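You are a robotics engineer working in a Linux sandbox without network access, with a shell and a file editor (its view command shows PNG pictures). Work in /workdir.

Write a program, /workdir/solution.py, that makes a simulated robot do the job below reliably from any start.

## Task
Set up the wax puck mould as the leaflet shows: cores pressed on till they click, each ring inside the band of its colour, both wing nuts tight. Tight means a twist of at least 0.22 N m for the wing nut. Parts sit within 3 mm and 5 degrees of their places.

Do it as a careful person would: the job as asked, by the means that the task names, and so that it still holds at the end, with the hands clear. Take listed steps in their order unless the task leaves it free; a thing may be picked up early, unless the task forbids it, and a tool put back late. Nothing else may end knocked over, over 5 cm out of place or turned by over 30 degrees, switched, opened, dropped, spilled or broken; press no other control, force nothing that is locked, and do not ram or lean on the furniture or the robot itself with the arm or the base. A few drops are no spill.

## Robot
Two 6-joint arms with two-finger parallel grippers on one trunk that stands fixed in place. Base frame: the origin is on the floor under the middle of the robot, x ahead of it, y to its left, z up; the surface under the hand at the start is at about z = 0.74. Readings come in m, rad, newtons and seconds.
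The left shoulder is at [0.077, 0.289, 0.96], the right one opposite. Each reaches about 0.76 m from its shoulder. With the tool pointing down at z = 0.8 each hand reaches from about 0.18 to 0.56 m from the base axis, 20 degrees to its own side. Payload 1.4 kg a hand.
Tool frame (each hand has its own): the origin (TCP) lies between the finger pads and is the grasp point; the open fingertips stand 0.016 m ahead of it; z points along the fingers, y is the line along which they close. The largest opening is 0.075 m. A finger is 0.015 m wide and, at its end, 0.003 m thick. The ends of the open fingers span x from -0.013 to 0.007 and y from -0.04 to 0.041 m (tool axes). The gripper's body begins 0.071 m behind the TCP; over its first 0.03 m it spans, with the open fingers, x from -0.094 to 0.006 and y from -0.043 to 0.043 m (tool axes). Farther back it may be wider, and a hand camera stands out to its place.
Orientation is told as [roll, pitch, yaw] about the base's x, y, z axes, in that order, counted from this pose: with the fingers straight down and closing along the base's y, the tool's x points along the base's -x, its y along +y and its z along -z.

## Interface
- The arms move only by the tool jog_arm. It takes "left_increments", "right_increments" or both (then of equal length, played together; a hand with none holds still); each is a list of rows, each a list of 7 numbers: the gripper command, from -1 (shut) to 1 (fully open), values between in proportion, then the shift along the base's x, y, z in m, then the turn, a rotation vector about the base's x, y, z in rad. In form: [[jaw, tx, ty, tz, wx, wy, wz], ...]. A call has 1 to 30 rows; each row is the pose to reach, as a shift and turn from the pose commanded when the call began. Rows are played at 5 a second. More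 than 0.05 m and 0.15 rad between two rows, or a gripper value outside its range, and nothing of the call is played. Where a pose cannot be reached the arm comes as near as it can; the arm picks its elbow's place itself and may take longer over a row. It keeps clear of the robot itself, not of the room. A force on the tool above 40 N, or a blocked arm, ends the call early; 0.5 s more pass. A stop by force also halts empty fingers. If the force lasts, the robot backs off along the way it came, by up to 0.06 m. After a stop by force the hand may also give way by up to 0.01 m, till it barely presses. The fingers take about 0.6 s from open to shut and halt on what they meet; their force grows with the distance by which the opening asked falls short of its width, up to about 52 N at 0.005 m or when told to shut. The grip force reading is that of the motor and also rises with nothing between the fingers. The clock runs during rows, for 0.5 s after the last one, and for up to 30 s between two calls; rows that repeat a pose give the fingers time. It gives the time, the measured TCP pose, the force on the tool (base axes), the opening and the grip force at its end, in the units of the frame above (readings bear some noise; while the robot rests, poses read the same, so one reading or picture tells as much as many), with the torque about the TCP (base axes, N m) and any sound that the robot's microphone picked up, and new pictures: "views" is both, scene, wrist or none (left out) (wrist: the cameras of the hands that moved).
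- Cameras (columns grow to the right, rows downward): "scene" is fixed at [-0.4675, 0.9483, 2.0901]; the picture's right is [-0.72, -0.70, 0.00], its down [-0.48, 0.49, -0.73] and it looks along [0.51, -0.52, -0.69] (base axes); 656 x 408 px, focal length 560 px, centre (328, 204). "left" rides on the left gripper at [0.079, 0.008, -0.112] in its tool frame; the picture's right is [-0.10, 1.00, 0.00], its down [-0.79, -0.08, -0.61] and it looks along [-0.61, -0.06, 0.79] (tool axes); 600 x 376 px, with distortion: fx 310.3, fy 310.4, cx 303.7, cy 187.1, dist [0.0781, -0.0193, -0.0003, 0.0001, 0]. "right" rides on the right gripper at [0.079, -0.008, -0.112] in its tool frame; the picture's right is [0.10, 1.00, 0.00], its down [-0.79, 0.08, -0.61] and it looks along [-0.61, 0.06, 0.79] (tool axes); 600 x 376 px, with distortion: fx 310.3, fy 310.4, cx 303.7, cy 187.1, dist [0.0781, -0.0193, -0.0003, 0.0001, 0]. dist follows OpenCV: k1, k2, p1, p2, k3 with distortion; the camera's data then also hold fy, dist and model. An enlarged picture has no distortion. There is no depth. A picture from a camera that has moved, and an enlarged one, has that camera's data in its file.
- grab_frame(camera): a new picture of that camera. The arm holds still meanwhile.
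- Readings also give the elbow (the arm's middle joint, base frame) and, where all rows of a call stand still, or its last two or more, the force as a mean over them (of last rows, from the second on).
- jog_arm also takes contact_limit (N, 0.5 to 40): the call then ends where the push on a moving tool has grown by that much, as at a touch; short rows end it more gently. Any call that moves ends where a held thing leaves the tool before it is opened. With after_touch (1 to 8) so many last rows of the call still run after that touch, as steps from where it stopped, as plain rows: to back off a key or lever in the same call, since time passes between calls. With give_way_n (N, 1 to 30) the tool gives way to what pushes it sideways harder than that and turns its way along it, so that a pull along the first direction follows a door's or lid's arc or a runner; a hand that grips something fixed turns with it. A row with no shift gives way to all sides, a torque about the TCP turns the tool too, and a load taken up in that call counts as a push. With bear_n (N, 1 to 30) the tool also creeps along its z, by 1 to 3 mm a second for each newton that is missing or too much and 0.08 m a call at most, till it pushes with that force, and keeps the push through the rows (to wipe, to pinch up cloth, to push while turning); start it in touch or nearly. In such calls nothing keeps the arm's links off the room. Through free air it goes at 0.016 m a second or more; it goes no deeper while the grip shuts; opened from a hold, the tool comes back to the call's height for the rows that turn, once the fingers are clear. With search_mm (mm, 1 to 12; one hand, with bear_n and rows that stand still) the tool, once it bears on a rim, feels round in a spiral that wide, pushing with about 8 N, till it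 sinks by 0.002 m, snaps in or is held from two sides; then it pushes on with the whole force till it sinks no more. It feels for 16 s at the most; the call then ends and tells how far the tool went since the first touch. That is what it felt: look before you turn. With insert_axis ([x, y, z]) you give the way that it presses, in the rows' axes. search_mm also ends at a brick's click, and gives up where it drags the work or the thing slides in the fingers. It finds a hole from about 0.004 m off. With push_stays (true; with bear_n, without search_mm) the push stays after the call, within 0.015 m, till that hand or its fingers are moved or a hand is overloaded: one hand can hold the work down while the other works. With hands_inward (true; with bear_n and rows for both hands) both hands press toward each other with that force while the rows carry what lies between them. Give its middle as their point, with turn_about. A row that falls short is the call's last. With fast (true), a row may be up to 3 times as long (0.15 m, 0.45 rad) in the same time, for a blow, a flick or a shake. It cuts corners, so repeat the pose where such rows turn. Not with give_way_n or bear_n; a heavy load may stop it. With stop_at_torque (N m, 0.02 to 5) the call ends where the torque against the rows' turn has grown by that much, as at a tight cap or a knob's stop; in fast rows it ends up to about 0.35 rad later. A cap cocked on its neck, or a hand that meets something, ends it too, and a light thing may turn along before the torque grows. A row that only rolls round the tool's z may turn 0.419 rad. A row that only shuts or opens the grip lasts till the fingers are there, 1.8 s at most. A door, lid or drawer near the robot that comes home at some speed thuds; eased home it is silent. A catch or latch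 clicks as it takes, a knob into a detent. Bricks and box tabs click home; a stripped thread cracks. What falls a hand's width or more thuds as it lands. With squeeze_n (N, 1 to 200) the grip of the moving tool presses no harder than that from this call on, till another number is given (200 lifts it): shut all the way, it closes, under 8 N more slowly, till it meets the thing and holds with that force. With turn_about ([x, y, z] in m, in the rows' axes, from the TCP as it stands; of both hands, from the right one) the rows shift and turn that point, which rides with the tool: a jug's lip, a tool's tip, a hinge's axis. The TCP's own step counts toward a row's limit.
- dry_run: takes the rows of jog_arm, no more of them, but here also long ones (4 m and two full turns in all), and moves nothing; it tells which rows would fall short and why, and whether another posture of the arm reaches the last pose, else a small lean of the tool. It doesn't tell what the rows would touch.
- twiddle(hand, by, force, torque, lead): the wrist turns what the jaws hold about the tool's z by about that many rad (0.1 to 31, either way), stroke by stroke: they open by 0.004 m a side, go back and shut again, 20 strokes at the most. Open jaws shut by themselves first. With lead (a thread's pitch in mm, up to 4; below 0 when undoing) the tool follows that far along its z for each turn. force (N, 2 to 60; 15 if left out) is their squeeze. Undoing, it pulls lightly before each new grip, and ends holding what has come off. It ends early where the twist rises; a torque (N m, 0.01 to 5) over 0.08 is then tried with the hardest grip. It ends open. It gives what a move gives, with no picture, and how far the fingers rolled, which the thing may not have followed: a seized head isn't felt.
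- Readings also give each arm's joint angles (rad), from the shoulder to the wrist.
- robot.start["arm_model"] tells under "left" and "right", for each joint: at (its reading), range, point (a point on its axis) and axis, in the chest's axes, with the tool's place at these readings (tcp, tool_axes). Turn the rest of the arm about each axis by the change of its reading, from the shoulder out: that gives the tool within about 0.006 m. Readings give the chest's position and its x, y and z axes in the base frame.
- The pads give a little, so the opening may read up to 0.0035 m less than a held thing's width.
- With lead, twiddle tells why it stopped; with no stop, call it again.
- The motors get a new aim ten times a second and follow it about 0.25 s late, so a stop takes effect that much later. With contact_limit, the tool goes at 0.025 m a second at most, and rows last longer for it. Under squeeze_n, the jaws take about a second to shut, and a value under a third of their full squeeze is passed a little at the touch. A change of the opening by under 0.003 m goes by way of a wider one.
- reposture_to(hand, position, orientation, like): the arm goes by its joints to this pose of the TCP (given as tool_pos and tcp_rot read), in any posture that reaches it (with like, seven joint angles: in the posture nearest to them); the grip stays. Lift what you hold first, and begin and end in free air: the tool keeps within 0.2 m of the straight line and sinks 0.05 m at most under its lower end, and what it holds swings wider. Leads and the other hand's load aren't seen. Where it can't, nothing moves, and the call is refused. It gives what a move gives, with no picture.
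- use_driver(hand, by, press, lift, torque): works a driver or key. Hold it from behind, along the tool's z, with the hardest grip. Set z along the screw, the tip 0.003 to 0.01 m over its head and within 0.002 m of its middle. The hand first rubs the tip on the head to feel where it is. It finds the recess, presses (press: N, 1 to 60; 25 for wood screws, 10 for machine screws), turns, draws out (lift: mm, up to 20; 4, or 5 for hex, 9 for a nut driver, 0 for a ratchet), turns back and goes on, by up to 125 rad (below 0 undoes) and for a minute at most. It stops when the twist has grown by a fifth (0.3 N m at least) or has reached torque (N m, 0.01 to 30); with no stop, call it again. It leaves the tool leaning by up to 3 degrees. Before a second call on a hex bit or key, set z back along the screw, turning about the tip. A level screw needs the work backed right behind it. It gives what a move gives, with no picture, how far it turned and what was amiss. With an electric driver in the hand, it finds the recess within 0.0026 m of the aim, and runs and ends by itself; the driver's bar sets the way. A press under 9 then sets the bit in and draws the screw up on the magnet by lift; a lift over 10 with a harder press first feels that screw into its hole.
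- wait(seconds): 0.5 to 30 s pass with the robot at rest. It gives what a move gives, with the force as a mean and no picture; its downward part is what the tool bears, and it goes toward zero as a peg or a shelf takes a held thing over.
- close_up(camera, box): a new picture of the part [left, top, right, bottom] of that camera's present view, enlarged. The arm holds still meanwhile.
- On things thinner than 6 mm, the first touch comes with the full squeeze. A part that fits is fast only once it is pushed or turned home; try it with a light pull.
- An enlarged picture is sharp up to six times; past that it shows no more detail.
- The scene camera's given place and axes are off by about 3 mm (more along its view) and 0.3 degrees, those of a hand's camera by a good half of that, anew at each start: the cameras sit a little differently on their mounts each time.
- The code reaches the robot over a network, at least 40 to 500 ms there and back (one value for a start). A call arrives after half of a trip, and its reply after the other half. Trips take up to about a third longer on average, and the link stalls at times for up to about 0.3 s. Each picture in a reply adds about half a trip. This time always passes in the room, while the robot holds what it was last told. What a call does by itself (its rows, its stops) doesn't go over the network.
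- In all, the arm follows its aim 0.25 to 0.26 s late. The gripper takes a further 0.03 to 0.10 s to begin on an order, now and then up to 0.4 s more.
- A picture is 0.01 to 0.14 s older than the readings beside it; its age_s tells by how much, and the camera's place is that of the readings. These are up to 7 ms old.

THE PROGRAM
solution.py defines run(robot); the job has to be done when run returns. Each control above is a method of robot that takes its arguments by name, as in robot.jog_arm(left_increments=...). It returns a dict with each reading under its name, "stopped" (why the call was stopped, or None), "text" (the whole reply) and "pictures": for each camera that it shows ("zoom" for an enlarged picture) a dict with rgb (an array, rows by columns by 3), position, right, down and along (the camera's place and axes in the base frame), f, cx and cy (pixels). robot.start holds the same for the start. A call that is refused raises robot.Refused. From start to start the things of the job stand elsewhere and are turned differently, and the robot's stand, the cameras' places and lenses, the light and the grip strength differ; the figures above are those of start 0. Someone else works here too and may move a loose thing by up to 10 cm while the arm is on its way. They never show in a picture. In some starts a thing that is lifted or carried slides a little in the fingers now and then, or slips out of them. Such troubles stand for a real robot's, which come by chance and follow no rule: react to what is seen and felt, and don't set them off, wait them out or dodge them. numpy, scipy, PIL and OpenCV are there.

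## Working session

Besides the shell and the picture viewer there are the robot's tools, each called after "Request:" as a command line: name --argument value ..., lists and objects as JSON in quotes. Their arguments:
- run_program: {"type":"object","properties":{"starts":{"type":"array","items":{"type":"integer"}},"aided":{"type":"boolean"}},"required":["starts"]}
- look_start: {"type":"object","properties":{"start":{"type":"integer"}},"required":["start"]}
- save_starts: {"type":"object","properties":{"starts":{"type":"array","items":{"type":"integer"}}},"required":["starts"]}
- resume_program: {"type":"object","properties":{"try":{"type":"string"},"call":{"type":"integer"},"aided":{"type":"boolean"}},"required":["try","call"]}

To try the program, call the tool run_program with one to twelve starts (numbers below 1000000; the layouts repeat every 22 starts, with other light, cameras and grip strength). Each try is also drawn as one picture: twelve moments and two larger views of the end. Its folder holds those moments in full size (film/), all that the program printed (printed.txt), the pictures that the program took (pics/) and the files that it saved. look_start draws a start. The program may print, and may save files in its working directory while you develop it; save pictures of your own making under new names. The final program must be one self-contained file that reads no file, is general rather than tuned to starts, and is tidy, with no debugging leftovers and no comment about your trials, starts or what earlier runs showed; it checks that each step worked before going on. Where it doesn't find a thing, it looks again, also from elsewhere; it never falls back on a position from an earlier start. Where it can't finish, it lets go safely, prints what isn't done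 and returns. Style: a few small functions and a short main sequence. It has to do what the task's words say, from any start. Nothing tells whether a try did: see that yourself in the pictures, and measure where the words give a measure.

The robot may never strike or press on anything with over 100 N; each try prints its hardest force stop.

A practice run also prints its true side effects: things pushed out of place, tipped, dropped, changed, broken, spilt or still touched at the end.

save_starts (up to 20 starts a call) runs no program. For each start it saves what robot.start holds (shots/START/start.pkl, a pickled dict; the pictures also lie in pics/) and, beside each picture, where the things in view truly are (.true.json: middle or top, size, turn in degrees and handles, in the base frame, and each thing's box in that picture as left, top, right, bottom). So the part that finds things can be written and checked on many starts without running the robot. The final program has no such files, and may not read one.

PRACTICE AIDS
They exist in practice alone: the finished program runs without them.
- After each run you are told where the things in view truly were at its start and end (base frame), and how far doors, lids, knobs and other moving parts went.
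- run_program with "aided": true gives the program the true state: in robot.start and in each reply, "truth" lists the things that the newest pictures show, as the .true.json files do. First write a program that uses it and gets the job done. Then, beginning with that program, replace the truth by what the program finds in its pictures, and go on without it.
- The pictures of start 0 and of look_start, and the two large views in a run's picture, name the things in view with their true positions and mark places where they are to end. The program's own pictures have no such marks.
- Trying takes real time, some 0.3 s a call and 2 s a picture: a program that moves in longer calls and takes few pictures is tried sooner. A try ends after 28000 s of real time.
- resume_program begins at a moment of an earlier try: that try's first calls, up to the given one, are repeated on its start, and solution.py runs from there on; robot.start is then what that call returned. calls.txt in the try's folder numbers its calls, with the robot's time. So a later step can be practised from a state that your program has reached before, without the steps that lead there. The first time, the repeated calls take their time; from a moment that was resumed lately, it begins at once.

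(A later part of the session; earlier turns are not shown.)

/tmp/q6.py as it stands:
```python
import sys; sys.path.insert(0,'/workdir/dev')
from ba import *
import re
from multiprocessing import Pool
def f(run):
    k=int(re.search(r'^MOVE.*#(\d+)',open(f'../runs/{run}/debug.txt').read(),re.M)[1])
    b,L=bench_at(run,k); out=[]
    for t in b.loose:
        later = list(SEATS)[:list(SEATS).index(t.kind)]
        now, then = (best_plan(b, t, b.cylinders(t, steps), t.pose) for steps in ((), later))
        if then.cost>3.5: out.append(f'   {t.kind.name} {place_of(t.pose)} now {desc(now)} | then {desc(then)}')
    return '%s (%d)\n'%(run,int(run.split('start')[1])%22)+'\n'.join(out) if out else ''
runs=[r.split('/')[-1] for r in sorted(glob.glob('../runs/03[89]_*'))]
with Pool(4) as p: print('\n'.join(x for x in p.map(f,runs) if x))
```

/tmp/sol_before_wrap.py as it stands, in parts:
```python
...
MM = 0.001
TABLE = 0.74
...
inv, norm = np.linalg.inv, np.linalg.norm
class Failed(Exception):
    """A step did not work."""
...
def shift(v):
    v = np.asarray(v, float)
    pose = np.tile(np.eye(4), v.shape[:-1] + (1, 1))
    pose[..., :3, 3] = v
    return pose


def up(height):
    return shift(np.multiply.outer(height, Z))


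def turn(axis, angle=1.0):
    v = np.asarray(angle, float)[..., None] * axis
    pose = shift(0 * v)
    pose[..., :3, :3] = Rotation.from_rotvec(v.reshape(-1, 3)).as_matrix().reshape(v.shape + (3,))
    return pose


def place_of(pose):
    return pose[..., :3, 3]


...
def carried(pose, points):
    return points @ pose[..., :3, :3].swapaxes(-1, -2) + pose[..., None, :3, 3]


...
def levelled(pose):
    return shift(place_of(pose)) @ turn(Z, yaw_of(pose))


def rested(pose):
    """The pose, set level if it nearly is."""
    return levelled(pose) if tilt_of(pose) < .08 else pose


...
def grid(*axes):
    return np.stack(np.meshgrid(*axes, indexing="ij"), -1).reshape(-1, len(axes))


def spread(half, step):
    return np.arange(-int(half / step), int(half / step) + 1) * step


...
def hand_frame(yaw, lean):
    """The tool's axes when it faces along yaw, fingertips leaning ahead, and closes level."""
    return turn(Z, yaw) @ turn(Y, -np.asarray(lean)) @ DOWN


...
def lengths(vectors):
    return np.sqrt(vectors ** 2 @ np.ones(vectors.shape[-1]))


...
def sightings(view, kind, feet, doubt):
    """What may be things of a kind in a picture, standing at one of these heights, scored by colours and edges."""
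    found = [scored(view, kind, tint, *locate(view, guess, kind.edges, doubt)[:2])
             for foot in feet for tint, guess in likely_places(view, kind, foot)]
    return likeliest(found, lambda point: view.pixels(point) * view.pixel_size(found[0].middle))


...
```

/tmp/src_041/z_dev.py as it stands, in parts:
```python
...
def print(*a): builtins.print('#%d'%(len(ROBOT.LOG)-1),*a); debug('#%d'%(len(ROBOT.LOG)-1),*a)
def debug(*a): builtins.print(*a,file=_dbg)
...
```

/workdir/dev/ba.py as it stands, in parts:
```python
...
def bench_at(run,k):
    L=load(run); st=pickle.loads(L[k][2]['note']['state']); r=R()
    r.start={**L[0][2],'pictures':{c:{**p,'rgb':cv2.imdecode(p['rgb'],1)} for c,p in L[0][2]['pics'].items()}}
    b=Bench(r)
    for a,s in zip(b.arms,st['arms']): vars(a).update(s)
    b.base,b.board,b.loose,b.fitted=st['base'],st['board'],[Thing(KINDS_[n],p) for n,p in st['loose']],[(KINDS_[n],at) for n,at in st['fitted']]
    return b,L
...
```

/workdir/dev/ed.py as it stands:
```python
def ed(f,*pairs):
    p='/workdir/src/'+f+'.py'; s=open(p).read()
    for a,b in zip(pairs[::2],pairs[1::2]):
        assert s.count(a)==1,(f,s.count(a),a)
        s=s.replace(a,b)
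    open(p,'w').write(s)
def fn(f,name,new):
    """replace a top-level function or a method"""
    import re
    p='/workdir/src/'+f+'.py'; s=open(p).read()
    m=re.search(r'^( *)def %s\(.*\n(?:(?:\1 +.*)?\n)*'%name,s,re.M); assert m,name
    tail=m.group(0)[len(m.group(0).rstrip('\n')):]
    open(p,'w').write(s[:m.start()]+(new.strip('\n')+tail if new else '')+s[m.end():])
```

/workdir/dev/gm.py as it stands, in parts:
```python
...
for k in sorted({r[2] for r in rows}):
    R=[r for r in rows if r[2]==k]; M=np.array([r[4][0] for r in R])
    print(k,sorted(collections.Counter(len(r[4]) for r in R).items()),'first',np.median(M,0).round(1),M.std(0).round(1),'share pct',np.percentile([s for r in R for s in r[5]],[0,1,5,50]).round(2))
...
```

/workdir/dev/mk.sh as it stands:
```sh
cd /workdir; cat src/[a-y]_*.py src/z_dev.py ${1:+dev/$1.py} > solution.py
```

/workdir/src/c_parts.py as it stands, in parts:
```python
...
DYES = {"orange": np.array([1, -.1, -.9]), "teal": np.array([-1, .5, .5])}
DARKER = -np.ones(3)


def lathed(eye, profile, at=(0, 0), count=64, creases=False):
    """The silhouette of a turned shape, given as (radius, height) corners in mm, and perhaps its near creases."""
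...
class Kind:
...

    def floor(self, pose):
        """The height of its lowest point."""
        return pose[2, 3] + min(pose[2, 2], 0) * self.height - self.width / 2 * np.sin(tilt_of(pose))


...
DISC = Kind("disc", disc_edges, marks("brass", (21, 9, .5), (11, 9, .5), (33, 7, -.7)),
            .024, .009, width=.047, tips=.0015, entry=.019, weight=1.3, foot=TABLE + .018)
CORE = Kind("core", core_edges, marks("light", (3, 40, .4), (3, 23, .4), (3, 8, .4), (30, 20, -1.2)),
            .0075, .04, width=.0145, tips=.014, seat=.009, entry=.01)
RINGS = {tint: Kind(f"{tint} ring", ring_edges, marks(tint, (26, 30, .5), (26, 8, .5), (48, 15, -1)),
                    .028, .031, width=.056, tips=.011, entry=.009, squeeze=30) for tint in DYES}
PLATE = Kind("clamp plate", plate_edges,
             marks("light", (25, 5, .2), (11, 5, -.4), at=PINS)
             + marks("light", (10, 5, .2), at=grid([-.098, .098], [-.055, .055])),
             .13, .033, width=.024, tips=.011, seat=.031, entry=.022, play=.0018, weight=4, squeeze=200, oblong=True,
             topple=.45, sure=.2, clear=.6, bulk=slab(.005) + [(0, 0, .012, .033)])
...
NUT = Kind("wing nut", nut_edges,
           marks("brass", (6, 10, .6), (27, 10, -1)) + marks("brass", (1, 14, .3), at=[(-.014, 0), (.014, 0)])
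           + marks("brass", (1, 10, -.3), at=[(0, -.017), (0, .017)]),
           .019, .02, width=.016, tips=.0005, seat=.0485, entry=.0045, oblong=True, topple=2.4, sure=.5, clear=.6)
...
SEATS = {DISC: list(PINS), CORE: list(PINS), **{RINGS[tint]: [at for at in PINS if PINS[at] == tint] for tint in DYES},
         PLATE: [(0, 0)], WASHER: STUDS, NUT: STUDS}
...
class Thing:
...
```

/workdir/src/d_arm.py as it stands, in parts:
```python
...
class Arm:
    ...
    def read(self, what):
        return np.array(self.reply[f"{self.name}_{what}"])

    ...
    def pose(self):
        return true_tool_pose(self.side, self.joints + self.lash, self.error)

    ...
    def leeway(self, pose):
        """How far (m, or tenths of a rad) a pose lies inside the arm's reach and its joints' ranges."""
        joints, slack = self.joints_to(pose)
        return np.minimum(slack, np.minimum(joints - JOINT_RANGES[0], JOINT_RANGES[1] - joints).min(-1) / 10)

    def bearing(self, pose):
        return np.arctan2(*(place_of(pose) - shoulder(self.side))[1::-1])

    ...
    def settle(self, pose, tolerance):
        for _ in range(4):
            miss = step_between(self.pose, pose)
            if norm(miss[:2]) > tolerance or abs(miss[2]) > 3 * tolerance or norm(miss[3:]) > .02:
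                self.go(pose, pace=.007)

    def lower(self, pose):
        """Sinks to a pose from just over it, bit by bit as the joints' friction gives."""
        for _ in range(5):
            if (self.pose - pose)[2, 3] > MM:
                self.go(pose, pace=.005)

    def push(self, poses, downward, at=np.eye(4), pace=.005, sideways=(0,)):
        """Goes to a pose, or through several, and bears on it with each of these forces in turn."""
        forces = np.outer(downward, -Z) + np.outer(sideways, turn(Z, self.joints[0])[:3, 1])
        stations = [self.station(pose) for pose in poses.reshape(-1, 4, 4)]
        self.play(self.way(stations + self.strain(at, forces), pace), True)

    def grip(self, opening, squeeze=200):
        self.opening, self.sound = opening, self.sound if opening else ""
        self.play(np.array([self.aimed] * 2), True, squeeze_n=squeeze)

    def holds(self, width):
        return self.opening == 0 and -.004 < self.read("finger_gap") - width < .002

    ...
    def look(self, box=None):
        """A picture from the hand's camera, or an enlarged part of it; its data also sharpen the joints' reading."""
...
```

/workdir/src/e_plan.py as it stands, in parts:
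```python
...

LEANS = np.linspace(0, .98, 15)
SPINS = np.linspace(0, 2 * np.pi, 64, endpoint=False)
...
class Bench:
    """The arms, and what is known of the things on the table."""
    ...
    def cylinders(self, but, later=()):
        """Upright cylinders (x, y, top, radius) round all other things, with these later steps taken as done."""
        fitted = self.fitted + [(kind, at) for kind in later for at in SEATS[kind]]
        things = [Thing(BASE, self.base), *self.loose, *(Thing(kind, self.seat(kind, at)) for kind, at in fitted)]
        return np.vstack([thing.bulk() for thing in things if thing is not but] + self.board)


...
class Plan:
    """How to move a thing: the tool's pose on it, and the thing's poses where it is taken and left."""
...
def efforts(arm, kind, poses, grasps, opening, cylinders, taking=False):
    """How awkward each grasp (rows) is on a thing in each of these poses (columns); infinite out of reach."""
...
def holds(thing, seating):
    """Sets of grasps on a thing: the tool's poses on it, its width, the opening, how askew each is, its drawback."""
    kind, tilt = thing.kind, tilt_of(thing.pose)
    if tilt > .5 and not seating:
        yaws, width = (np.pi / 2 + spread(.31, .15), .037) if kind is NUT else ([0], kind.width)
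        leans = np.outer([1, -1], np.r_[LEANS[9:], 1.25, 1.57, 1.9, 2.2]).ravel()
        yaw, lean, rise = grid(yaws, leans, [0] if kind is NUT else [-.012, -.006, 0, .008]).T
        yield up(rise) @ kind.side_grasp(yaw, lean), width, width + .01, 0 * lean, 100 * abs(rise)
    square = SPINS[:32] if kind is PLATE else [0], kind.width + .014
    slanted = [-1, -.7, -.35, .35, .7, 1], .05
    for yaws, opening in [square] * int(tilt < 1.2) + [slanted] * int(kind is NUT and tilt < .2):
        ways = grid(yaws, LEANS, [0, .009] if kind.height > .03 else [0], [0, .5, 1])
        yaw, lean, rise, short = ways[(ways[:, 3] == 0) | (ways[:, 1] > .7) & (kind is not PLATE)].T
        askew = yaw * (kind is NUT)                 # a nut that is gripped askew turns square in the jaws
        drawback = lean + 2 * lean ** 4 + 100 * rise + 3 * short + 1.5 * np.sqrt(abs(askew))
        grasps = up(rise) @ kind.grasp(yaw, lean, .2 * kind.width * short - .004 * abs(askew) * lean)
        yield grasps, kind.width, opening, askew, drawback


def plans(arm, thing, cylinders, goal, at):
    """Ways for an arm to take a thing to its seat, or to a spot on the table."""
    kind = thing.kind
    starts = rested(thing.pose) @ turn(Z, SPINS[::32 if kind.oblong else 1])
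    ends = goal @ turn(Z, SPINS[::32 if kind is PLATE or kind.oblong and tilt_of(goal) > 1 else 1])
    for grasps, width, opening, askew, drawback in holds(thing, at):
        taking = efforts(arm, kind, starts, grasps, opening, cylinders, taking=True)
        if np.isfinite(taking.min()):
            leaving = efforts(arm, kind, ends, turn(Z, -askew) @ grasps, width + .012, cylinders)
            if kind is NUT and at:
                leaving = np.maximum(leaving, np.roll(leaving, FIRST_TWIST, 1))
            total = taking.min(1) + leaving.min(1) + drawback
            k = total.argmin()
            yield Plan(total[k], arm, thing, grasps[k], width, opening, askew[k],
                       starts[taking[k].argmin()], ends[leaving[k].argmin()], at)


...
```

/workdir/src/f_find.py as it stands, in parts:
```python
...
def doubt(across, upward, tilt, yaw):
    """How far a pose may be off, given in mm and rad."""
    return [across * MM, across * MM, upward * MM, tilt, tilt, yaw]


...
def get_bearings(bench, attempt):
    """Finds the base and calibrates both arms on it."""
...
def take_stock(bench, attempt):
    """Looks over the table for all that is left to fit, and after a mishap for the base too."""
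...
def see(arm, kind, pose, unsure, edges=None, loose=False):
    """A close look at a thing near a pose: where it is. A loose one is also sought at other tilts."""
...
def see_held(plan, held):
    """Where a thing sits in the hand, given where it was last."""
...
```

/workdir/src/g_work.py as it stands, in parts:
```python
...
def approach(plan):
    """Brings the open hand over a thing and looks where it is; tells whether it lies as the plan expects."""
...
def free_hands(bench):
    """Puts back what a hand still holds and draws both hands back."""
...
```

```bash
cd /workdir/dev; python3 - <<'E'
from ed import *
fn('g_work','pick','''def straddle(plan):
    """Lowers the open fingers till a thing is seen to be well between them; returns the pose that they aim at."""
    arm, thing, kind, drift = plan.arm, plan.thing, plan.thing.kind, np.zeros(3)
    arm.settle(up(kind.overlap + .005) @ thing.pose @ plan.grasp, 2 * MM)
    for leniency in 1, 1, 1, 1.2, 1.4, 1.6:
        tool = shift(drift) @ rested(thing.pose) @ plan.grasp
        arm.settle(up(.003) @ tool, MM)
        if kind.tips < MM:                          # the fingertips feel for what it lies on
            arm.push(tool, [0, 1.5])
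        else:
            arm.lower(tool)
        thing.pose = see(arm, kind, rested(thing.pose), doubt(1, 1, .005, .03))
        miss = place_of(plan.grasp @ inv(arm.pose) @ thing.pose)
        debug('  grasp miss', miss * 1000)
        if (abs(miss) / leniency < [.0015, .003, max(.002, kind.tips / 3)]).all():
            return tool
        drift += .7 * thing.pose[:3, :3] @ miss * [1, 1, 0]
    raise Failed(f"the hand does not get round the {kind.name}")


def pick(bench, plan):
    """Grips a thing and lifts it; returns where it sits in the hand."""
    arm, kind, tool = plan.arm, plan.thing.kind, straddle(plan)
    held = inv(arm.pose) @ plan.thing.pose
    arm.grip(0, kind.squeeze)
    if not arm.holds(plan.width):
        raise Failed(f"the {kind.name} is not in the hand")
    bench.carrying, held = plan, shift(-Thing(kind, held).middle * Y) @ held @ turn(Z, plan.askew)
    with suppress(Failed):
        held = see_held(plan, held)
    arm.push(up([0, .03]) @ tool, [-kind.weight], held, .01)
    arm.aim = None
    return held
''')
E
sed -n 14,55p ../src/g_work.py
cat > x_short.py <<'E'

def go(robot):
    bench=Bench(robot); free_hands(bench); get_bearings(bench,0); take_stock(bench,0)
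    arm=bench.arms[0]
    thing=min((t for t in bench.loose if t.kind in RINGS.values()),key=lambda t:norm(place_of(t.pose)[:2]-[.54,.45]))
    kind=thing.kind
    for short,squeeze in [(s,q) for s in (3,5.6,8,11,14) for q in (6,15,30)]:
        grasp=(up([.009])@kind.grasp(0,np.array([.91]),short*MM))[0]
        starts=rested(thing.pose)@turn(Z,SPINS)
        c=efforts(arm,kind,starts,grasp[None],.07,bench.cylinders(thing))[0]
        if c.min()>8: debug('no room',c.min()); break
        plan=Plan(c.min(),arm,thing,grasp,kind.width,.07,0,starts[c.argmin()])
        try:
            approach(plan); straddle(plan)
        except Failed as e: debug(e); continue
        before=thing.pose
        arm.grip(0,squeeze); gap=arm.read('finger_gap'); arm.grip(0,squeeze); gap2=arm.read('finger_gap')
        s=see(arm,kind,before,doubt(3,3,.03,.03)) if gap2>.03 else before
        arm.grip(.07); arm.aim=None; arm.go(up(.08)@arm.pose@turn(Y,0),pace=.02)
        arm.go(shift(place_of(before)+[-.03,0,.12])@hand_frame(arm.bearing(before),.5),pace=.03)
        v=arm.look(); found=sightings(v,kind,[TABLE],doubt(2,5,.01,.07))
        thing.pose=min(found,key=lambda t:norm(place_of(t.pose-before))).pose
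        debug('RESULT',short,squeeze,gap,gap2,(place_of(inv(before)@s)*1000).round(1),(place_of(inv(before)@thing.pose)*1000).round(1))
    free_hands(bench)
E
sh mk.sh x_short
```

```text
    thing.pose = rested(see(arm, thing.kind, plan.start, doubt(5, 4, .01, .1), loose=True))
    return tilt_of(inv(plan.start) @ thing.pose) < .12 and norm(step_between(plan.start, thing.pose)[3:]) < .3


def straddle(plan):
    """Lowers the open fingers till a thing is seen to be well between them; returns the pose that they aim at."""
    arm, thing, kind, drift = plan.arm, plan.thing, plan.thing.kind, np.zeros(3)
    arm.settle(up(kind.overlap + .005) @ thing.pose @ plan.grasp, 2 * MM)
    for leniency in 1, 1, 1, 1.2, 1.4, 1.6:
        tool = shift(drift) @ rested(thing.pose) @ plan.grasp
        arm.settle(up(.003) @ tool, MM)
        if kind.tips < MM:                          # the fingertips feel for what it lies on
            arm.push(tool, [0, 1.5])
        else:
            arm.lower(tool)
        thing.pose = see(arm, kind, rested(thing.pose), doubt(1, 1, .005, .03))
        miss = place_of(plan.grasp @ inv(arm.pose) @ thing.pose)
        debug('  grasp miss', miss * 1000)
        if (abs(miss) / leniency < [.0015, .003, max(.002, kind.tips / 3)]).all():
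            return tool
        drift += .7 * thing.pose[:3, :3] @ miss * [1, 1, 0]
    raise Failed(f"the hand does not get round the {kind.name}")


def pick(bench, plan):
    """Grips a thing and lifts it; returns where it sits in the hand."""
    arm, kind, tool = plan.arm, plan.thing.kind, straddle(plan)
    held = inv(arm.pose) @ plan.thing.pose
    arm.grip(0, kind.squeeze)
    if not arm.holds(plan.width):
        raise Failed(f"the {kind.name} is not in the hand")
    bench.carrying, held = plan, shift(-Thing(kind, held).middle * Y) @ held @ turn(Z, plan.askew)
    with suppress(Failed):
        held = see_held(plan, held)
    arm.push(up([0, .03]) @ tool, [-kind.weight], held, .01)
    arm.aim = None
    return held


def let_go(bench, plan):
    arm, bench.carrying = plan.arm, None
    arm.grip(plan.width + .012)
```

Request:
run_program --starts '[8]' --aided true

```text
start 8: the program crashed; ended at 336 s after 229 calls; force stops 0; side effects: none; picture: runs/042_start8/film.png
truly, at the start (base frame, m): mould base middle [0.52, 0.048, 0.773], turned -92.0 degrees; stamp disc middle [0.343, 0.415, 0.762], turned -70.0 degrees; mould ring middle [0.669, 0.259, 0.755], turned 37.0 degrees; stamp disc middle [0.366, 0.353, 0.762], turned -70.0 degrees; mould ring middle [0.542, 0.451, 0.755], turned -59.0 degrees; stamp disc middle [0.389, 0.291, 0.762], turned -70.0 degrees; mould ring middle [0.358, 0.121, 0.755], turned 160.0 degrees; stamp disc middle [0.412, 0.23, 0.762], turned -70.0 degrees; mould ring middle [0.66, 0.013, 0.755], turned -31.0 degrees; clamp plate middle [0.684, -0.318, 0.756], turned -75.0 degrees; thick washer middle [0.393, -0.025, 0.742], turned 24.0 degrees; thick washer middle [0.468, -0.379, 0.742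], turned -64.0 degrees; mould core middle [0.453, -0.135, 0.76], turned 18.0 degrees; mould core middle [0.372, -0.121, 0.76], turned 20.0 degrees; mould core middle [0.593, -0.106, 0.76], turned -102.0 degrees; mould core middle [0.609, -0.153, 0.76], turned -112.0 degrees
truly, at the end (base frame, m): mould base middle [0.52, 0.048, 0.773], turned -92.0 degrees; mould ring middle [0.669, 0.259, 0.755], turned 37.0 degrees; stamp disc middle [0.366, 0.353, 0.762], turned -70.0 degrees; mould ring middle [0.672, 0.444, 0.755], turned -53.0 degrees; stamp disc middle [0.389, 0.291, 0.762], turned -70.0 degrees; mould ring middle [0.358, 0.121, 0.755], turned 160.0 degrees; stamp disc middle [0.412, 0.23, 0.762], turned -70.0 degrees; mould ring middle [0.66, 0.013, 0.755], turned -31.0 degrees; clamp plate middle [0.684, -0.318, 0.756], turned -75.0 degrees; thick washer middle [0.393, -0.025, 0.742], turned 24.0 degrees; thick washer middle [0.468, -0.379, 0.742], turned -64.0 degrees; mould core middle [0.453, -0.135, 0.76], turned 18.0 degrees; mould core middle [0.372, -0.121, 0.76], turned 20.0 degrees; mould core middle [0.593, -0.106, 0.76], turned -102.0 degrees; mould core middle [0.609, -0.153, 0.76], turned -112.0 degrees; wing nut middle [0.559, -0.153, 0.75], turned 71.0 degrees
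Traceback (most recent call last):
  File "solution.py", line 1490, in run
    try: (globals().get('go') or _run)(ROBOT)
         ~~~~~~~~~~~~~~~~~~~~~~~~~~~~~^^^^^^^
  File "solution.py", line 1520, in go
    thing.pose=min(found,key=lambda t:norm(place_of(t.pose-before))).pose
               ~~~^^^^^^^^^^^^^^^^^^^^^^^^^^^^^^^^^^^^^^^^^^^^^^^^^^
ValueError: min() iterable argument is empty
```

```bash
cd /workdir/dev; grep -E "RESULT|grasp miss|room" ../runs/042_start8/debug.txt
```

```text
  grasp miss [-0.914  0.053 -0.281]
RESULT 3 6 0.0557 0.0557 [-0.2 -0.1  0.1] [ 0.6 -0.2  0.7]
  grasp miss [-2.212 -0.154 -0.094]
  grasp miss [ 0.736  0.051 -0.899]
RESULT 3 15 0.0551 0.0551 [-0. -0.  0.] [ 0.8 -0.6  0.6]
  grasp miss [-1.16   1.134  0.333]
RESULT 3 30 0.0546 0.0546 [-0.1  0.1  0.3] [ 1.1 -0.   1.2]
  grasp miss [-0.835  1.231 -1.095]
RESULT 5.6 6 0.0553 0.0553 [-0.2 -2.3  0.1] [ 1.4 -2.7  0.4]
  grasp miss [0.613 0.799 1.302]
RESULT 5.6 15 0.055 0.055 [ 0.  -0.8 -0.5] [ 1.  -0.9  1.2]
  grasp miss [0.531 0.112 0.056]
RESULT 5.6 30 0.055 0.055 [-0.  -0.6  0.2] [ 0.7 -0.5  0.8]
  grasp miss [-0.178  0.709 -0.526]
RESULT 8 6 0.0 0.0 [0. 0. 0.] [31.  -0.5  1.2]
  grasp miss [-1.718  2.347 -0.188]
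  grasp miss [ 1.588 -1.358  0.334]
  grasp miss [ 0.03 -0.7  -0.41]
RESULT 8 15 0.0 0.0 [0. 0. 0.] [31.7  1.2  1.1]
  grasp miss [-0.674 -0.408 -1.261]
RESULT 8 30 0.0002 0.0002 [-0.  0.  0.] [28.   0.   1.1]
  grasp miss [0.408 1.015 1.858]
RESULT 11 6 0.0 0.0 [0. 0. 0.] [26.2 -0.1  1.5]
  grasp miss [-2.807  0.92  -0.374]
  grasp miss [1.796 0.091 0.098]
  grasp miss [ 1.146 -0.024  0.089]
```

```bash
cd /workdir/dev; python3 - <<'E'
from ed import *
ed('c_parts','''    def floor(self, pose):''','''    def bite(self, grasps):
        """How far the fingers' ends reach past its middle, below its top; short of that they squeeze it out."""
        ends = carried(grasps, grid(spread(.0075, .0003), [0], [.016]))
        ahead = (grasps[..., :2, 2] - .1 * grasps[..., :2, 0])[..., None, :]
        past = (ends[..., :2] * ahead).sum(-1) / lengths(ahead)
        return np.where(ends[..., 2] < self.height - .0005, past, -self.radius).max(-1)

    def floor(self, pose):''')
E
cat > /tmp/q7.py <<'E'
import sys; sys.path.insert(0,'/workdir/dev')
from ba import *
for k in SEATS: print(k.name,(k.bite(k.grasp(0,LEANS,0))*1000).round(1))
for run,kk in ('038_start225',304),('039_start247',314):
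    b,L=bench_at(run,kk)
    t=[t for t in b.loose if t.kind.name=='teal ring' and t.pose[0,3]>.6][0]; kind=t.kind
    t.pose=levelled(L[kk+2][2]['note']['fit'])
    starts=rested(t.pose)@turn(Z,SPINS)
    for arm in b.arms:
      print(run,arm.name)
      for lean in .84,.875,.91,.945,.98:
        o=[]
        for rise,short in (0,0),(.009,0),(.009,.002),(.009,.004),(.012,0),(.012,.002),(.014,0):
            g=up([rise])@kind.grasp(0,np.array([lean]),short)
            c=efforts(arm,kind,starts,g,.07,b.cylinders(t))[0]; lw=arm.leeway(starts@g[0])
            o.append('%5.1f/%5.1f/%3.1f'%(c.min(),lw.max()*1000,kind.bite(g[0])*1000))
        print(' ',lean,' '.join(o))
E
python3 /tmp/q7.py
```

```text
disc [ 7.5  7.5  7.4  7.6  9.2 10.  10.3 10.2  8.5  7.4  6.3  5.1  4.2  3.3  2.7]
core [ 7.5  7.5  7.4  7.6  9.2 10.  10.3 10.4 10.3 10.1  9.5  8.8  8.   7.2  6.4]
orange ring [ 7.5  7.5  7.4  7.6  9.2 10.  10.3 10.4 10.3 10.1  9.5  8.8  8.   7.2  6.4]
teal ring [ 7.5  7.5  7.4  7.6  9.2 10.  10.3 10.4 10.3 10.1  9.5  8.8  8.   7.2  6.4]
clamp plate [ 7.5  7.5  7.4  7.6  9.2 10.  10.3 10.4 10.3 10.1  9.5  8.8  8.   7.2  6.4]
washer [7.5 7.5 7.4 7.6 8.6 6.6 5.4 4.6 4.  3.3 2.6 2.1 1.4 0.9 0.7]
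wing nut [ 7.5  7.5  7.4  7.6  9.2 10.  10.3 10.4 10.3 10.1  9.5  8.8  8.   7.2  6.4]
038_start225 left
  0.84   inf/ -8.4/8.0   inf/ -8.5/7.4   inf/ -6.6/5.4   inf/ -4.8/3.4   inf/ -8.5/4.6   inf/ -6.7/2.6   inf/ -8.6/2.8
  0.875   inf/ -1.8/7.6   inf/ -1.7/6.7   inf/  0.2/4.7   inf/  2.1/2.7   inf/ -1.7/4.2   inf/  0.2/2.2   inf/ -1.8/2.4
  0.91  21.5/  4.9/7.2  21.5/  5.0/6.1  15.0/  7.0/4.1   5.8/  8.9/2.1  21.5/  5.0/3.7  15.0/  7.0/1.7  21.5/  5.0/2.2
  0.945  39.2/ 11.3/6.8  10.1/ 11.6/5.6   5.6/ 13.5/3.6   5.4/ 15.5/1.6  10.1/ 11.6/3.3   3.9/ 13.6/1.3  10.1/ 11.6/1.9
  0.98  59.6/ 17.5/6.4  15.4/ 17.8/5.0  15.2/ 19.8/3.0  15.1/ 21.7/1.0   7.9/ 17.9/3.0   7.7/ 19.9/1.0   6.7/ 18.0/1.7
038_start225 right
  0.84   inf/-22.7/8.0   inf/-22.8/7.4   inf/-20.8/5.4   inf/-18.8/3.4   inf/-22.8/4.6   inf/-20.8/2.6   inf/-22.8/2.8
  0.875   inf/-15.5/7.6   inf/-15.5/6.7   inf/-13.5/4.7   inf/-11.5/2.7   inf/-15.5/4.2   inf/-13.5/2.2   inf/-15.5/2.4
  0.91   inf/ -8.6/7.2   inf/ -8.5/6.1   inf/ -6.4/4.1   inf/ -4.4/2.1   inf/ -8.5/3.7   inf/ -6.4/1.7   inf/ -8.5/2.2
  0.945   inf/ -1.9/6.8   inf/ -1.6/5.6   inf/  0.4/3.6   inf/  2.4/1.6   inf/ -1.6/3.3   inf/  0.5/1.3   inf/ -1.5/1.9
  0.98  60.5/  4.5/6.4  60.5/  4.9/5.0  39.4/  6.9/3.0  23.0/  8.9/1.0  60.5/  5.0/3.0  39.4/  7.0/1.0  60.5/  5.0/1.7
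039_start247 left
  0.84   inf/ -7.8/8.0   inf/ -7.9/7.4   inf/ -5.9/5.4   inf/ -3.9/3.4   inf/ -8.0/4.6   inf/ -5.9/2.6   inf/ -8.0/2.8
  0.875   inf/ -0.5/7.6   inf/ -0.5/6.7   inf/  1.5/4.7   inf/  3.5/2.7   inf/ -0.6/4.2   inf/  1.4/2.2   inf/ -0.6/2.4
  0.91  12.8/  6.4/7.2  12.6/  6.5/6.1   4.6/  8.5/4.1   3.6/ 10.5/2.1  12.6/  6.5/3.7   8.9/  8.5/1.7  12.6/  6.5/2.2
  0.945  41.8/ 13.1/6.8   6.0/ 13.3/5.6   5.8/ 15.3/3.6   5.6/ 17.3/1.6   4.2/ 13.4/3.3   3.5/ 15.4/1.3   3.2/ 13.4/1.9
  0.98  55.6/ 19.4/6.4  16.3/ 19.8/5.0  16.2/ 21.8/3.0  16.1/ 23.8/1.0   8.3/ 19.9/3.0   8.1/ 21.9/1.0   5.4/ 19.9/1.7
039_start247 right
  0.84   inf/-22.1/8.0   inf/-22.2/7.4   inf/-20.2/5.4   inf/-18.2/3.4   inf/-22.2/4.6   inf/-20.2/2.6   inf/-22.3/2.8
  0.875   inf/-14.8/7.6   inf/-14.9/6.7   inf/-12.9/4.7   inf/-10.9/2.7   inf/-14.9/4.2   inf/-12.9/2.2   inf/-14.9/2.4
  0.91   inf/ -7.9/7.2   inf/ -7.8/6.1   inf/ -5.7/4.1   inf/ -3.7/2.1   inf/ -7.8/3.7   inf/ -5.7/1.7   inf/ -7.8/2.2
  0.945   inf/ -1.1/6.8   inf/ -0.9/5.6   inf/  1.1/3.6   inf/  3.2/1.6   inf/ -0.8/3.3   inf/  1.2/1.3   inf/ -0.8/1.9
  0.98  60.4/  5.3/6.4  50.0/  5.7/5.0  30.8/  7.7/3.0  23.9/  9.7/1.0  50.0/  5.7/3.0  30.8/  7.7/1.0  50.0/  5.8/1.7
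```

```bash
cd /workdir/dev; grep -n "LEANS" ../src/*.py | cut -c1-160; python3 - <<'E'
from ed import *
s=open('/workdir/src/c_parts.py').read()
a=s.index('    def bite('); b=s.index('    def floor(')
s=s[:a]+'''    def bite(self, grasps):
        """How far the pads reach to both sides of its middle, below its top; with none they would squeeze it out."""
        pad = carried(grasps, PAD)
        along, below = (pad * np.cross(grasps[..., None, :3, 1], Z)).sum(-1), pad[..., 2] < self.height - .0005
        return np.minimum(*(np.where(below, way * along, -self.radius).max(-1) for way in (1, -1)))

'''+s[b:]
s=s.replace('DARKER = -np.ones(3)\n','''DARKER = -np.ones(3)
PAD_CORNERS = np.array([(-31, 0, -12), (-7.5, 0, 16), (6.3, 0, 16), (6.3, 0, -12)]) * MM        # in the tool's frame
PAD = np.linspace(PAD_CORNERS[:-1], PAD_CORNERS[1:], 50).reshape(-1, 3)
''')
open('/workdir/src/c_parts.py','w').write(s)
ed('e_plan','LEANS = np.linspace(0, .98, 15)','LEANS = np.r_[np.linspace(0, .77, 12), np.linspace(.805, .98, 6)]',
'np.r_[LEANS[9:], 1.25, 1.57, 1.9, 2.2]','np.r_[np.linspace(.63, .98, 6), 1.25, 1.57, 1.9, 2.2]',
'''[0], [0, .5, 1])
        yaw, lean, rise, short = ways[(ways[:, 3] == 0) | (ways[:, 1] > .7) & (kind is not PLATE)].T''',
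'''[0], [-.002, 0, .002, .004])
        yaw, lean, rise, short = ways[(ways[:, 3] == 0) | (ways[:, 1] > .75) & (kind is not PLATE)].T''',
'100 * rise + 3 * short + 1.5','100 * rise + np.maximum(500 * short, -100 * short) + 1.5',
'.2 * kind.width * short - .004','short - .004',
'''            total = taking.min(1) + leaving.min(1) + drawback
''','''            bite = kind.bite(grasps)
            total = taking.min(1) + leaving.min(1) + drawback + np.where(bite > .0018, 5 * np.exp(-bite / .002), np.inf)
''')
ed('g_work','''        miss = place_of(plan.grasp @ inv(arm.pose) @ thing.pose)
        debug('  grasp miss', miss * 1000)
        if (abs(miss) / leniency < [.0015, .003, max(.002, kind.tips / 3)]).all():''',
'''        miss, bite = place_of(plan.grasp @ inv(arm.pose) @ thing.pose), kind.bite(inv(thing.pose) @ arm.pose)
        debug('  grasp miss', np.r_[miss, bite] * 1000)
        if bite > MM and (abs(miss) / leniency < [.0015, .003, max(.002, kind.tips / 3)]).all():''')
E
sed -n '/^def holds/,/^def cheapest/p' ../src/e_plan.py
cat > /tmp/q8.py <<'E'
import sys; sys.path.insert(0,'/workdir/dev')
from ba import *
for k in SEATS: print(k.name,(k.bite(k.grasp(0,LEANS,0))*1000).round(1))
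for k in DISC,CORE,RINGS['teal'],NUT:
    g,w,o,a,d=next(holds(Thing(k,turn(X,1.57)),None)); print(k.name); print((k.bite(g)*1000).round().astype(int).reshape(20,-1).T if k is not NUT else (k.bite(g)*1000).round().astype(int).reshape(-1,20))
g,w,o,a,d=list(holds(Thing(NUT,np.eye(4)),None))[1]; print(np.percentile(NUT.bite(g),[0,10,50])*1000)
E
python3 /tmp/q8.py; time python3 /tmp/q6.py
```

```text
../src/e_plan.py:5:LEANS = np.linspace(0, .98, 15)
../src/e_plan.py:110:        leans = np.outer([1, -1], np.r_[LEANS[9:], 1.25, 1.57, 1.9, 2.2]).ravel()
../src/e_plan.py:116:        ways = grid(yaws, LEANS, [0, .009] if kind.height > .03 else [0], [0, .5, 1])
../src/h_nuts.py:66:    sides, by_tips, slopes, leans = grid([0, np.pi], [0, 1], spread(.21, .1), LEANS).T
def holds(thing, seating):
    """Sets of grasps on a thing: the tool's poses on it, its width, the opening, how askew each is, its drawback."""
    kind, tilt = thing.kind, tilt_of(thing.pose)
    if tilt > .5 and not seating:
        yaws, width = (np.pi / 2 + spread(.31, .15), .037) if kind is NUT else ([0], kind.width)
        leans = np.outer([1, -1], np.r_[np.linspace(.63, .98, 6), 1.25, 1.57, 1.9, 2.2]).ravel()
        yaw, lean, rise = grid(yaws, leans, [0] if kind is NUT else [-.012, -.006, 0, .008]).T
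        yield up(rise) @ kind.side_grasp(yaw, lean), width, width + .01, 0 * lean, 100 * abs(rise)
    square = SPINS[:32] if kind is PLATE else [0], kind.width + .014
    slanted = [-1, -.7, -.35, .35, .7, 1], .05
    for yaws, opening in [square] * int(tilt < 1.2) + [slanted] * int(kind is NUT and tilt < .2):
        ways = grid(yaws, LEANS, [0, .009] if kind.height > .03 else [0], [-.002, 0, .002, .004])
        yaw, lean, rise, short = ways[(ways[:, 3] == 0) | (ways[:, 1] > .75) & (kind is not PLATE)].T
        askew = yaw * (kind is NUT)                 # a nut that is gripped askew turns square in the jaws
        drawback = lean + 2 * lean ** 4 + 100 * rise + np.maximum(500 * short, -100 * short) + 1.5 * np.sqrt(abs(askew))
        grasps = up(rise) @ kind.grasp(yaw, lean, short - .004 * abs(askew) * lean)
        yield grasps, kind.width, opening, askew, drawback


def plans(arm, thing, cylinders, goal, at):
    """Ways for an arm to take a thing to its seat, or to a spot on the table."""
    kind = thing.kind
    starts = rested(thing.pose) @ turn(Z, SPINS[::32 if kind.oblong else 1])
    ends = goal @ turn(Z, SPINS[::32 if kind is PLATE or kind.oblong and tilt_of(goal) > 1 else 1])
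    for grasps, width, opening, askew, drawback in holds(thing, at):
        taking = efforts(arm, kind, starts, grasps, opening, cylinders, taking=True)
        if np.isfinite(taking.min()):
            leaving = efforts(arm, kind, ends, turn(Z, -askew) @ grasps, width + .012, cylinders)
            if kind is NUT and at:
                leaving = np.maximum(leaving, np.roll(leaving, FIRST_TWIST, 1))
            bite = kind.bite(grasps)
            total = taking.min(1) + leaving.min(1) + drawback + np.where(bite > .0018, 5 * np.exp(-bite / .002), np.inf)
            k = total.argmin()
            yield Plan(total[k], arm, thing, grasps[k], width, opening, askew[k],
                       starts[taking[k].argmin()], ends[leaving[k].argmin()], at)


def cheapest(options):
disc [6.3 6.8 7.3 7.3 6.  5.3 5.1 5.  5.3 5.5 6.2 5.1 4.7 4.3 3.8 3.4 3.  2.6]
core [ 6.3  8.1  9.8 11.2 11.2 12.  13.2 14.3 12.7 11.2  9.5  8.8  8.4  8.   7.6  7.2  6.8  6.4]
orange ring [ 6.3  7.7  9.   9.9  9.4  9.8 10.7 11.7 11.9 10.8  9.5  8.8  8.4  8.   7.6  7.2  6.8  6.4]
teal ring [ 6.3  7.7  9.   9.9  9.4  9.8 10.7 11.7 11.9 10.8  9.5  8.8  8.4  8.   7.6  7.2  6.8  6.4]
clamp plate [ 6.3  7.8  9.3 10.4 10.1 10.6 11.6 12.8 12.2 10.9  9.5  8.8  8.4  8.   7.6  7.2  6.8  6.4]
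washer [6.3 6.5 6.8 6.6 5.  4.2 3.7 3.4 3.2 3.2 2.6 2.1 1.8 1.4 1.3 1.  0.8 0.6]
wing nut [ 6.3  7.6  8.9  9.8  9.3  9.6 10.4 11.4 11.8 10.7  9.5  8.8  8.4  8.   7.6  7.2  6.8  6.4]
disc
[[  7   7   7   7   7   7   7   7   7   6   6   6   6   6   6   6   7   7   7   7]
 [  5   5   5   5   6   6   6   7  -1   3   5   5   5   6   6   6   6   7   6   6]
 [ -3  -2  -1   0   1   2   4 -24 -18  -6  -3  -2  -1   0   1   2   4   7   2   2]
 [-24 -24 -24 -24 -24 -24 -24 -24 -24 -16 -24 -24 -24 -24 -24 -24  -2  -3  -2   2]]
core
[[8 6 6 6 6 6 6 6 6 6 5 5 5 5 6 6 6 6 6 6]
 [8 6 6 6 6 6 6 6 6 6 5 5 5 5 6 6 6 6 6 6]
 [7 6 6 6 6 6 6 6 6 6 5 5 5 5 6 6 6 6 6 6]
 [7 6 6 6 6 6 6 6 6 6 5 5 5 5 6 6 6 6 6 6]]
teal ring
[[9 7 7 7 7 7 7 7 7 6 6 6 6 6 6 6 7 7 7 7]
 [8 7 7 7 7 7 7 7 7 6 6 6 6 6 6 6 7 7 7 7]
 [8 7 7 7 7 7 7 7 7 6 6 6 6 6 6 6 7 7 7 7]
 [7 7 7 7 7 7 7 7 7 6 6 6 6 6 6 6 7 7 7 7]]
wing nut
[[7 7 7 7 7 7 7 7 7 6 6 6 6 6 6 6 7 7 7 7]
 [7 7 7 7 7 7 7 7 7 6 6 6 6 6 6 6 7 7 7 7]
 [7 7 7 7 7 7 7 7 7 6 6 6 6 6 6 6 7 7 7 7]
 [7 7 7 7 7 7 7 7 7 6 6 6 6 6 6 6 7 7 7 7]
 [7 7 7 7 7 7 7 7 7 6 6 6 6 6 6 6 7 7 7 7]]
[3.73 6.08 9.1 ]
038_start220 (0)
   core [ 0.68 -0.12  0.74] now right 3.7 lean 0.81 corner [-2.  0. 14.] yaw 0.63 | then right 3.7 lean 0.81 corner [-2.  0. 14.] yaw 0.63
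038_start225 (5)
   teal ring [0.69 0.02 0.74] now left 13.7 lean 0.91 corner [-4.  0. 20.] yaw -0.25 | then left 20.2 lean 0.91 corner [-6.  0. 20.] yaw -0.64
   wing nut [ 0.69 -0.08  0.74] now right 4.3 lean 0.81 corner [-2.  0.  1.] yaw 0.63 | then right 28.8 lean 0.81 corner [0. 0. 1.] yaw 0.63
038_start230 (10)
   washer [ 0.6  -0.08  0.74] now right 2.6 lean 0.56 corner [-2.  0.  1.] yaw -0.01 | then left 8.5 lean 0.84 corner [0. 0. 1.] yaw -1.18
038_start233 (13)
   washer [ 0.62 -0.05  0.74] now right 3.1 lean 0.63 corner [-2.  0.  1.] yaw 0.30 | then right 21.8 lean 0.70 corner [-2.  0.  1.] yaw 1.18
038_start234 (14)
   orange ring [0.67 0.07 0.74] now left 3.1 lean 0.77 corner [-2.  0. 11.] yaw -0.11 | then left 3.9 lean 0.81 corner [-2.  0. 11.] yaw -0.80
038_start239 (19)
   core [ 0.66 -0.04  0.74] now right 3.4 lean 0.81 corner [-2.  0. 14.] yaw 0.79 | then right 3.6 lean 0.77 corner [ 0.  0. 14.] yaw 0.49
   teal ring [ 0.72 -0.2   0.74] now right 4.1 lean 0.81 corner [-2.  0. 11.] yaw 0.32 | then right 5.7 lean 0.88 corner [ 0.  0. 20.] yaw 0.51
038_start241 (21)
   washer [ 0.67 -0.09  0.74] now right 4.6 lean 0.70 corner [-2.  0.  1.] yaw 0.49 | then right 5.4 lean 0.77 corner [-2.  0.  1.] yaw 0.78
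039_start221 (1)
   wing nut [ 0.73 -0.18  0.74] now right 45.3 lean 0.91 corner [ 1. -1.  1.] yaw 1.72 | then right 45.3 lean 0.91 corner [ 1. -1.  1.] yaw 1.72
039_start228 (8)
   orange ring [0.67 0.   0.74] now right 5.9 lean 0.84 corner [-2.  0. 20.] yaw 0.69 | then right 6.2 lean 0.84 corner [-2.  0. 20.] yaw 0.69
039_start231 (11)
   teal ring [0.71 0.21 0.74] now left 3.9 lean 0.77 corner [-2.  0. 20.] yaw -0.10 | then left 3.9 lean 0.77 corner [-2.  0. 20.] yaw -0.10
039_start232 (12)
   washer [ 0.66 -0.15  0.74] now right 4.5 lean 0.63 corner [-2.  0.  1.] yaw 0.78 | then right 30.7 lean 0.63 corner [-2.  0.  1.] yaw 0.78
039_start236 (16)
   orange ring [ 0.67 -0.02  0.74] now right 5.1 lean 0.84 corner [-2.  0. 20.] yaw 0.65 | then right 5.8 lean 0.88 corner [-2.  0. 20.] yaw 0.75
039_start240 (20)
   wing nut [ 0.66 -0.18  0.74] now right 3.4 lean 0.70 corner [0. 1. 1.] yaw -1.12 | then right 5.3 lean 0.77 corner [ 1. -1.  1.] yaw 2.02
039_start247 (5)
   teal ring [0.69 0.02 0.74] now left 15.7 lean 0.91 corner [-4.  0. 20.] yaw -0.25 | then left 18.5 lean 0.91 corner [-6.  0. 20.] yaw -0.65
   wing nut [ 0.68 -0.08  0.74] now right 4.0 lean 0.81 corner [-2.  0.  1.] yaw 0.64 | then right 38.7 lean 0.81 corner [0. 0. 1.] yaw 0.64
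real	1m45.903s
user	3m27.483s
sys	0m2.230s
```

```bash
cd /workdir/dev; python3 - <<'E'
from ed import *
ed('e_plan','''            bite = kind.bite(grasps)
            total = taking.min(1) + leaving.min(1) + drawback + np.where(bite > .0018, 5 * np.exp(-bite / .002), np.inf)
''','''            bite = kind.bite(grasps) / MM
            total = taking.min(1) + leaving.min(1) + drawback + np.where(bite > 1.8, 5 * np.exp(-bite / 1.5), np.inf)
''')
E
cat > /tmp/q9.py <<'E'
import re,glob,sys,numpy as np
rows=[]
for d in sorted(sum((glob.glob(f'../runs/{r}_*') for r in sys.argv[1:]),[])):
    try: L=open(d+'/debug.txt').read().split('\n')
    except: continue
    idx=[i for i,l in enumerate(L) if l.startswith(('MOVE','TIGHTEN'))]+[len(L)]
    for a,b in zip(idx,idx[1:]):
        m=re.match(r'MOVE (.*?) (left|right).*lean (\S+).*#(\d+)',L[a])
        if not m: continue
        g=[i for i in range(a,b) if 'grasp miss' in L[i]]; p=[i for i in range(a,b) if 'peck' in L[i]]
        if not g or not p: continue
        st=[np.array(l.split('[')[1].rstrip(']').split(),float) for l in L[g[-1]:p[0]] if 'see '+m[1] in l]
        if len(st)<2: continue
        z=[float(L[i].split('[')[2].rstrip(']').split()[2]) for i in p]
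        rows.append((m[1],d[8:],m[4],float(m[3]),[round(np.hypot(*s[:2]),1) for s in st],[s[2] for s in st],len(p),np.median(z[:-1]) if len(z)>1 else None))
for k in sorted({r[0] for r in rows}):
    R=[r for r in rows if r[0]==k]
    print(k,len(R),'h',np.percentile([r[4][:2] for r in R],[50,90,99],0).T.round(1).tolist(),'z',np.percentile([r[5][:2] for r in R],[1,10,50,90,99],0).T.round(1).tolist())
for r in rows:
    if r[0] in('wing nut','washer','core') and (r[6]>7 or sum(r[4])>4): print(*r[:4],*map(float,r[4]),'|',*map(float,r[5]),'|',*r[6:])
E
python3 /tmp/q9.py 035 036 037 038 039 040
```

```text
clamp plate 53 h [[0.6, 1.0, 1.9], [0.8, 1.6, 1.7]] z [[-0.8, -0.3, 0.1, 0.8, 1.2], [-6.4, -1.7, -0.1, 0.4, 0.6]]
core 216 h [[0.6, 1.6, 3.0], [0.7, 1.6, 3.3]] z [[-1.1, -0.2, 0.8, 2.5, 3.7], [-1.9, -0.6, 0.1, 0.8, 1.3]]
disc 215 h [[0.7, 1.4, 2.6], [0.7, 1.8, 2.7]] z [[-1.2, -0.4, 0.4, 2.0, 3.6], [-3.9, -0.7, -0.1, 0.3, 0.5]]
orange ring 106 h [[0.8, 1.6, 2.6], [0.8, 1.7, 2.9]] z [[-1.2, -0.2, 0.8, 2.6, 4.6], [-6.8, -1.4, -0.1, 0.4, 0.7]]
teal ring 107 h [[0.8, 1.5, 2.1], [0.8, 1.7, 2.8]] z [[-0.6, -0.2, 0.9, 2.2, 4.6], [-6.2, -1.4, -0.1, 0.4, 0.6]]
washer 105 h [[0.7, 1.6, 3.5], [0.7, 2.0, 4.4]] z [[-0.5, -0.3, 0.1, 0.9, 2.6], [-2.4, -1.3, -0.1, 0.4, 0.8]]
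wing nut 110 h [[1.2, 4.1, 5.5], [1.5, 3.4, 5.0]] z [[-1.5, -0.3, 0.7, 1.9, 3.5], [-2.1, -1.7, -0.4, 0.5, 1.4]]
wing nut 035_start32 461 0.0 4.4 2.0 | -1.2 1.0 | 1 None
wing nut 035_start33 473 0.77 1.8 4.1 | 0.4 -0.5 | 1 None
wing nut 035_start36 510 0.28 0.8 0.5 | 1.3 1.1 | 8 1.1
wing nut 035_start55 537 0.84 4.2 6.5 | 2.6 -0.1 | 1 None
wing nut 036_start23 489 0.77 3.8 3.5 | -0.2 0.8 | 7 0.55
core 036_start24 197 0.7 1.4 0.9 | 1.2 0.0 | 8 -2.8
wing nut 036_start28 492 0.7 2.2 2.6 | 0.9 -1.1 | 1 None
wing nut 036_start45 488 0.91 4.3 2.3 | -0.3 0.3 | 19 -0.5
wing nut 036_start45 598 0.77 2.7 3.9 | 1.9 0.4 | 1 None
wing nut 036_start45 650 0.77 1.7 3.3 | -0.1 -0.6 | 7 -1.85
wing nut 036_start45 710 0.77 3.8 1.5 | -0.4 0.2 | 1 None
wing nut 036_start64 556 0.84 3.7 3.5 | -0.5 0.9 | 1 None
core 037_start121 221 0.7 2.9 3.1 | 0.4 0.3 | 1 None
wing nut 037_start121 444 0.84 3.3 2.1 | 0.9 0.1 | 1 None
core 037_start143 169 0.84 3.0 1.2 | -0.4 0.7 | 1 None
wing nut 037_start143 479 0.84 3.3 1.1 | 1.2 -0.8 | 1 None
wing nut 037_start143 513 0.77 1.4 2.8 | 0.5 -0.9 | 2 -2.6
washer 037_start30 429 0.49 3.2 3.8 | 2.2 -2.0 | 1 None
washer 037_start30 453 0.35 2.7 1.5 | 0.4 -0.1 | 1 None
washer 037_start34 412 0.49 4.1 4.4 | 2.6 -2.1 | 1 None
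wing nut 037_start34 457 0.63 5.5 3.3 | 1.5 -1.1 | 1 None
wing nut 037_start38 489 0.28 3.7 3.3 | 0.7 -1.6 | 2 -1.4
core 037_start67 169 0.63 2.5 1.7 | 1.1 0.2 | 1 None
wing nut 037_start67 500 0.91 1.8 4.6 | -0.5 0.5 | 1 None
wing nut 037_start67 529 0.77 2.1 2.3 | 0.5 -0.7 | 1 None
wing nut 037_start89 469 0.91 4.2 4.9 | 1.6 -0.3 | 1 None
wing nut 037_start89 501 0.77 5.1 5.0 | 1.2 -0.4 | 4 0.5
core 038_start225 168 0.7 2.1 2.5 | -0.6 0.9 | 3 -0.45
wing nut 038_start225 512 0.42 2.4 2.8 | 3.3 -2.0 | 3 -0.30000000000000004
core 038_start233 172 0.49 0.8 3.3 | 0.6 2.3 | 3 0.75
wing nut 038_start234 438 0.7 1.9 2.7 | 1.5 -0.5 | 1 None
wing nut 038_start234 462 0.28 0.8 1.2 | 1.1 -0.9 | 8 -1.1
core 038_start235 145 0.56 4.0 3.3 | 3.1 -2.5 | 1 None
washer 038_start235 370 0.42 3.5 4.3 | 2.7 -2.4 | 3 -0.9
wing nut 038_start237 523 0.14 2.8 1.5 | 0.6 0.5 | 1 None
wing nut 038_start239 501 0.42 2.7 3.1 | 2.7 -1.8 | 2 -0.8
washer 039_start221 439 0.7 2.1 2.1 | 0.3 -0.7 | 2 -1.3
wing nut 039_start221 492 0.91 5.7 3.1 | 0.6 0.1 | 1 None
wing nut 039_start221 515 0.77 4.9 3.7 | -0.2 -0.1 | 1 None
wing nut 039_start222 470 0.42 4.2 3.6 | 3.5 -1.7 | 2 0.0
core 039_start228 164 0.56 4.8 4.5 | 3.7 -4.1 | 6 -0.4
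wing nut 039_start228 571 0.35 2.4 3.4 | 2.0 -2.4 | 3 -0.25000000000000006
wing nut 039_start231 453 0.84 2.8 2.6 | 0.4 0.4 | 2 0.1
wing nut 039_start236 452 0.28 2.2 3.5 | 1.4 -1.7 | 1 None
wing nut 039_start240 403 0.77 4.5 0.7 | 0.8 0.1 | 3 -0.5
wing nut 039_start247 564 0.35 3.4 3.4 | 2.6 -2.0 | 3 0.2
wing nut 040_start243 438 0.91 5.3 2.5 | 0.6 0.2 | 1 None
wing nut 040_start244 445 0.35 1.1 0.6 | 1.4 -0.2 | 11 0.95
wing nut 040_start253 482 0.77 2.3 2.0 | 1.2 -2.1 | 2 -2.2
washer 040_start257 385 0.42 3.4 4.4 | 2.5 -3.2 | 1 None
wing nut 040_start259 486 0.14 4.1 1.2 | 1.0 0.2 | 1 None
wing nut 040_start259 511 0.49 1.8 3.2 | 1.8 1.4 | 30 2.7
wing nut 040_start263 435 0.07 1.9 2.6 | 0.1 -0.7 | 3 -0.15
```

```bash
cd /workdir/dev; sed -i 's/M=np.array(\[r\[4\]\[0\] for r in R\])/M=np.array([r[4][0] for r in R])/' gm.py; sh mk.sh; python3 -m py_compile ../solution.py; rm -rf ../__pycache__; cp -r ../src /tmp/src_043
```

```text
(no output)
```

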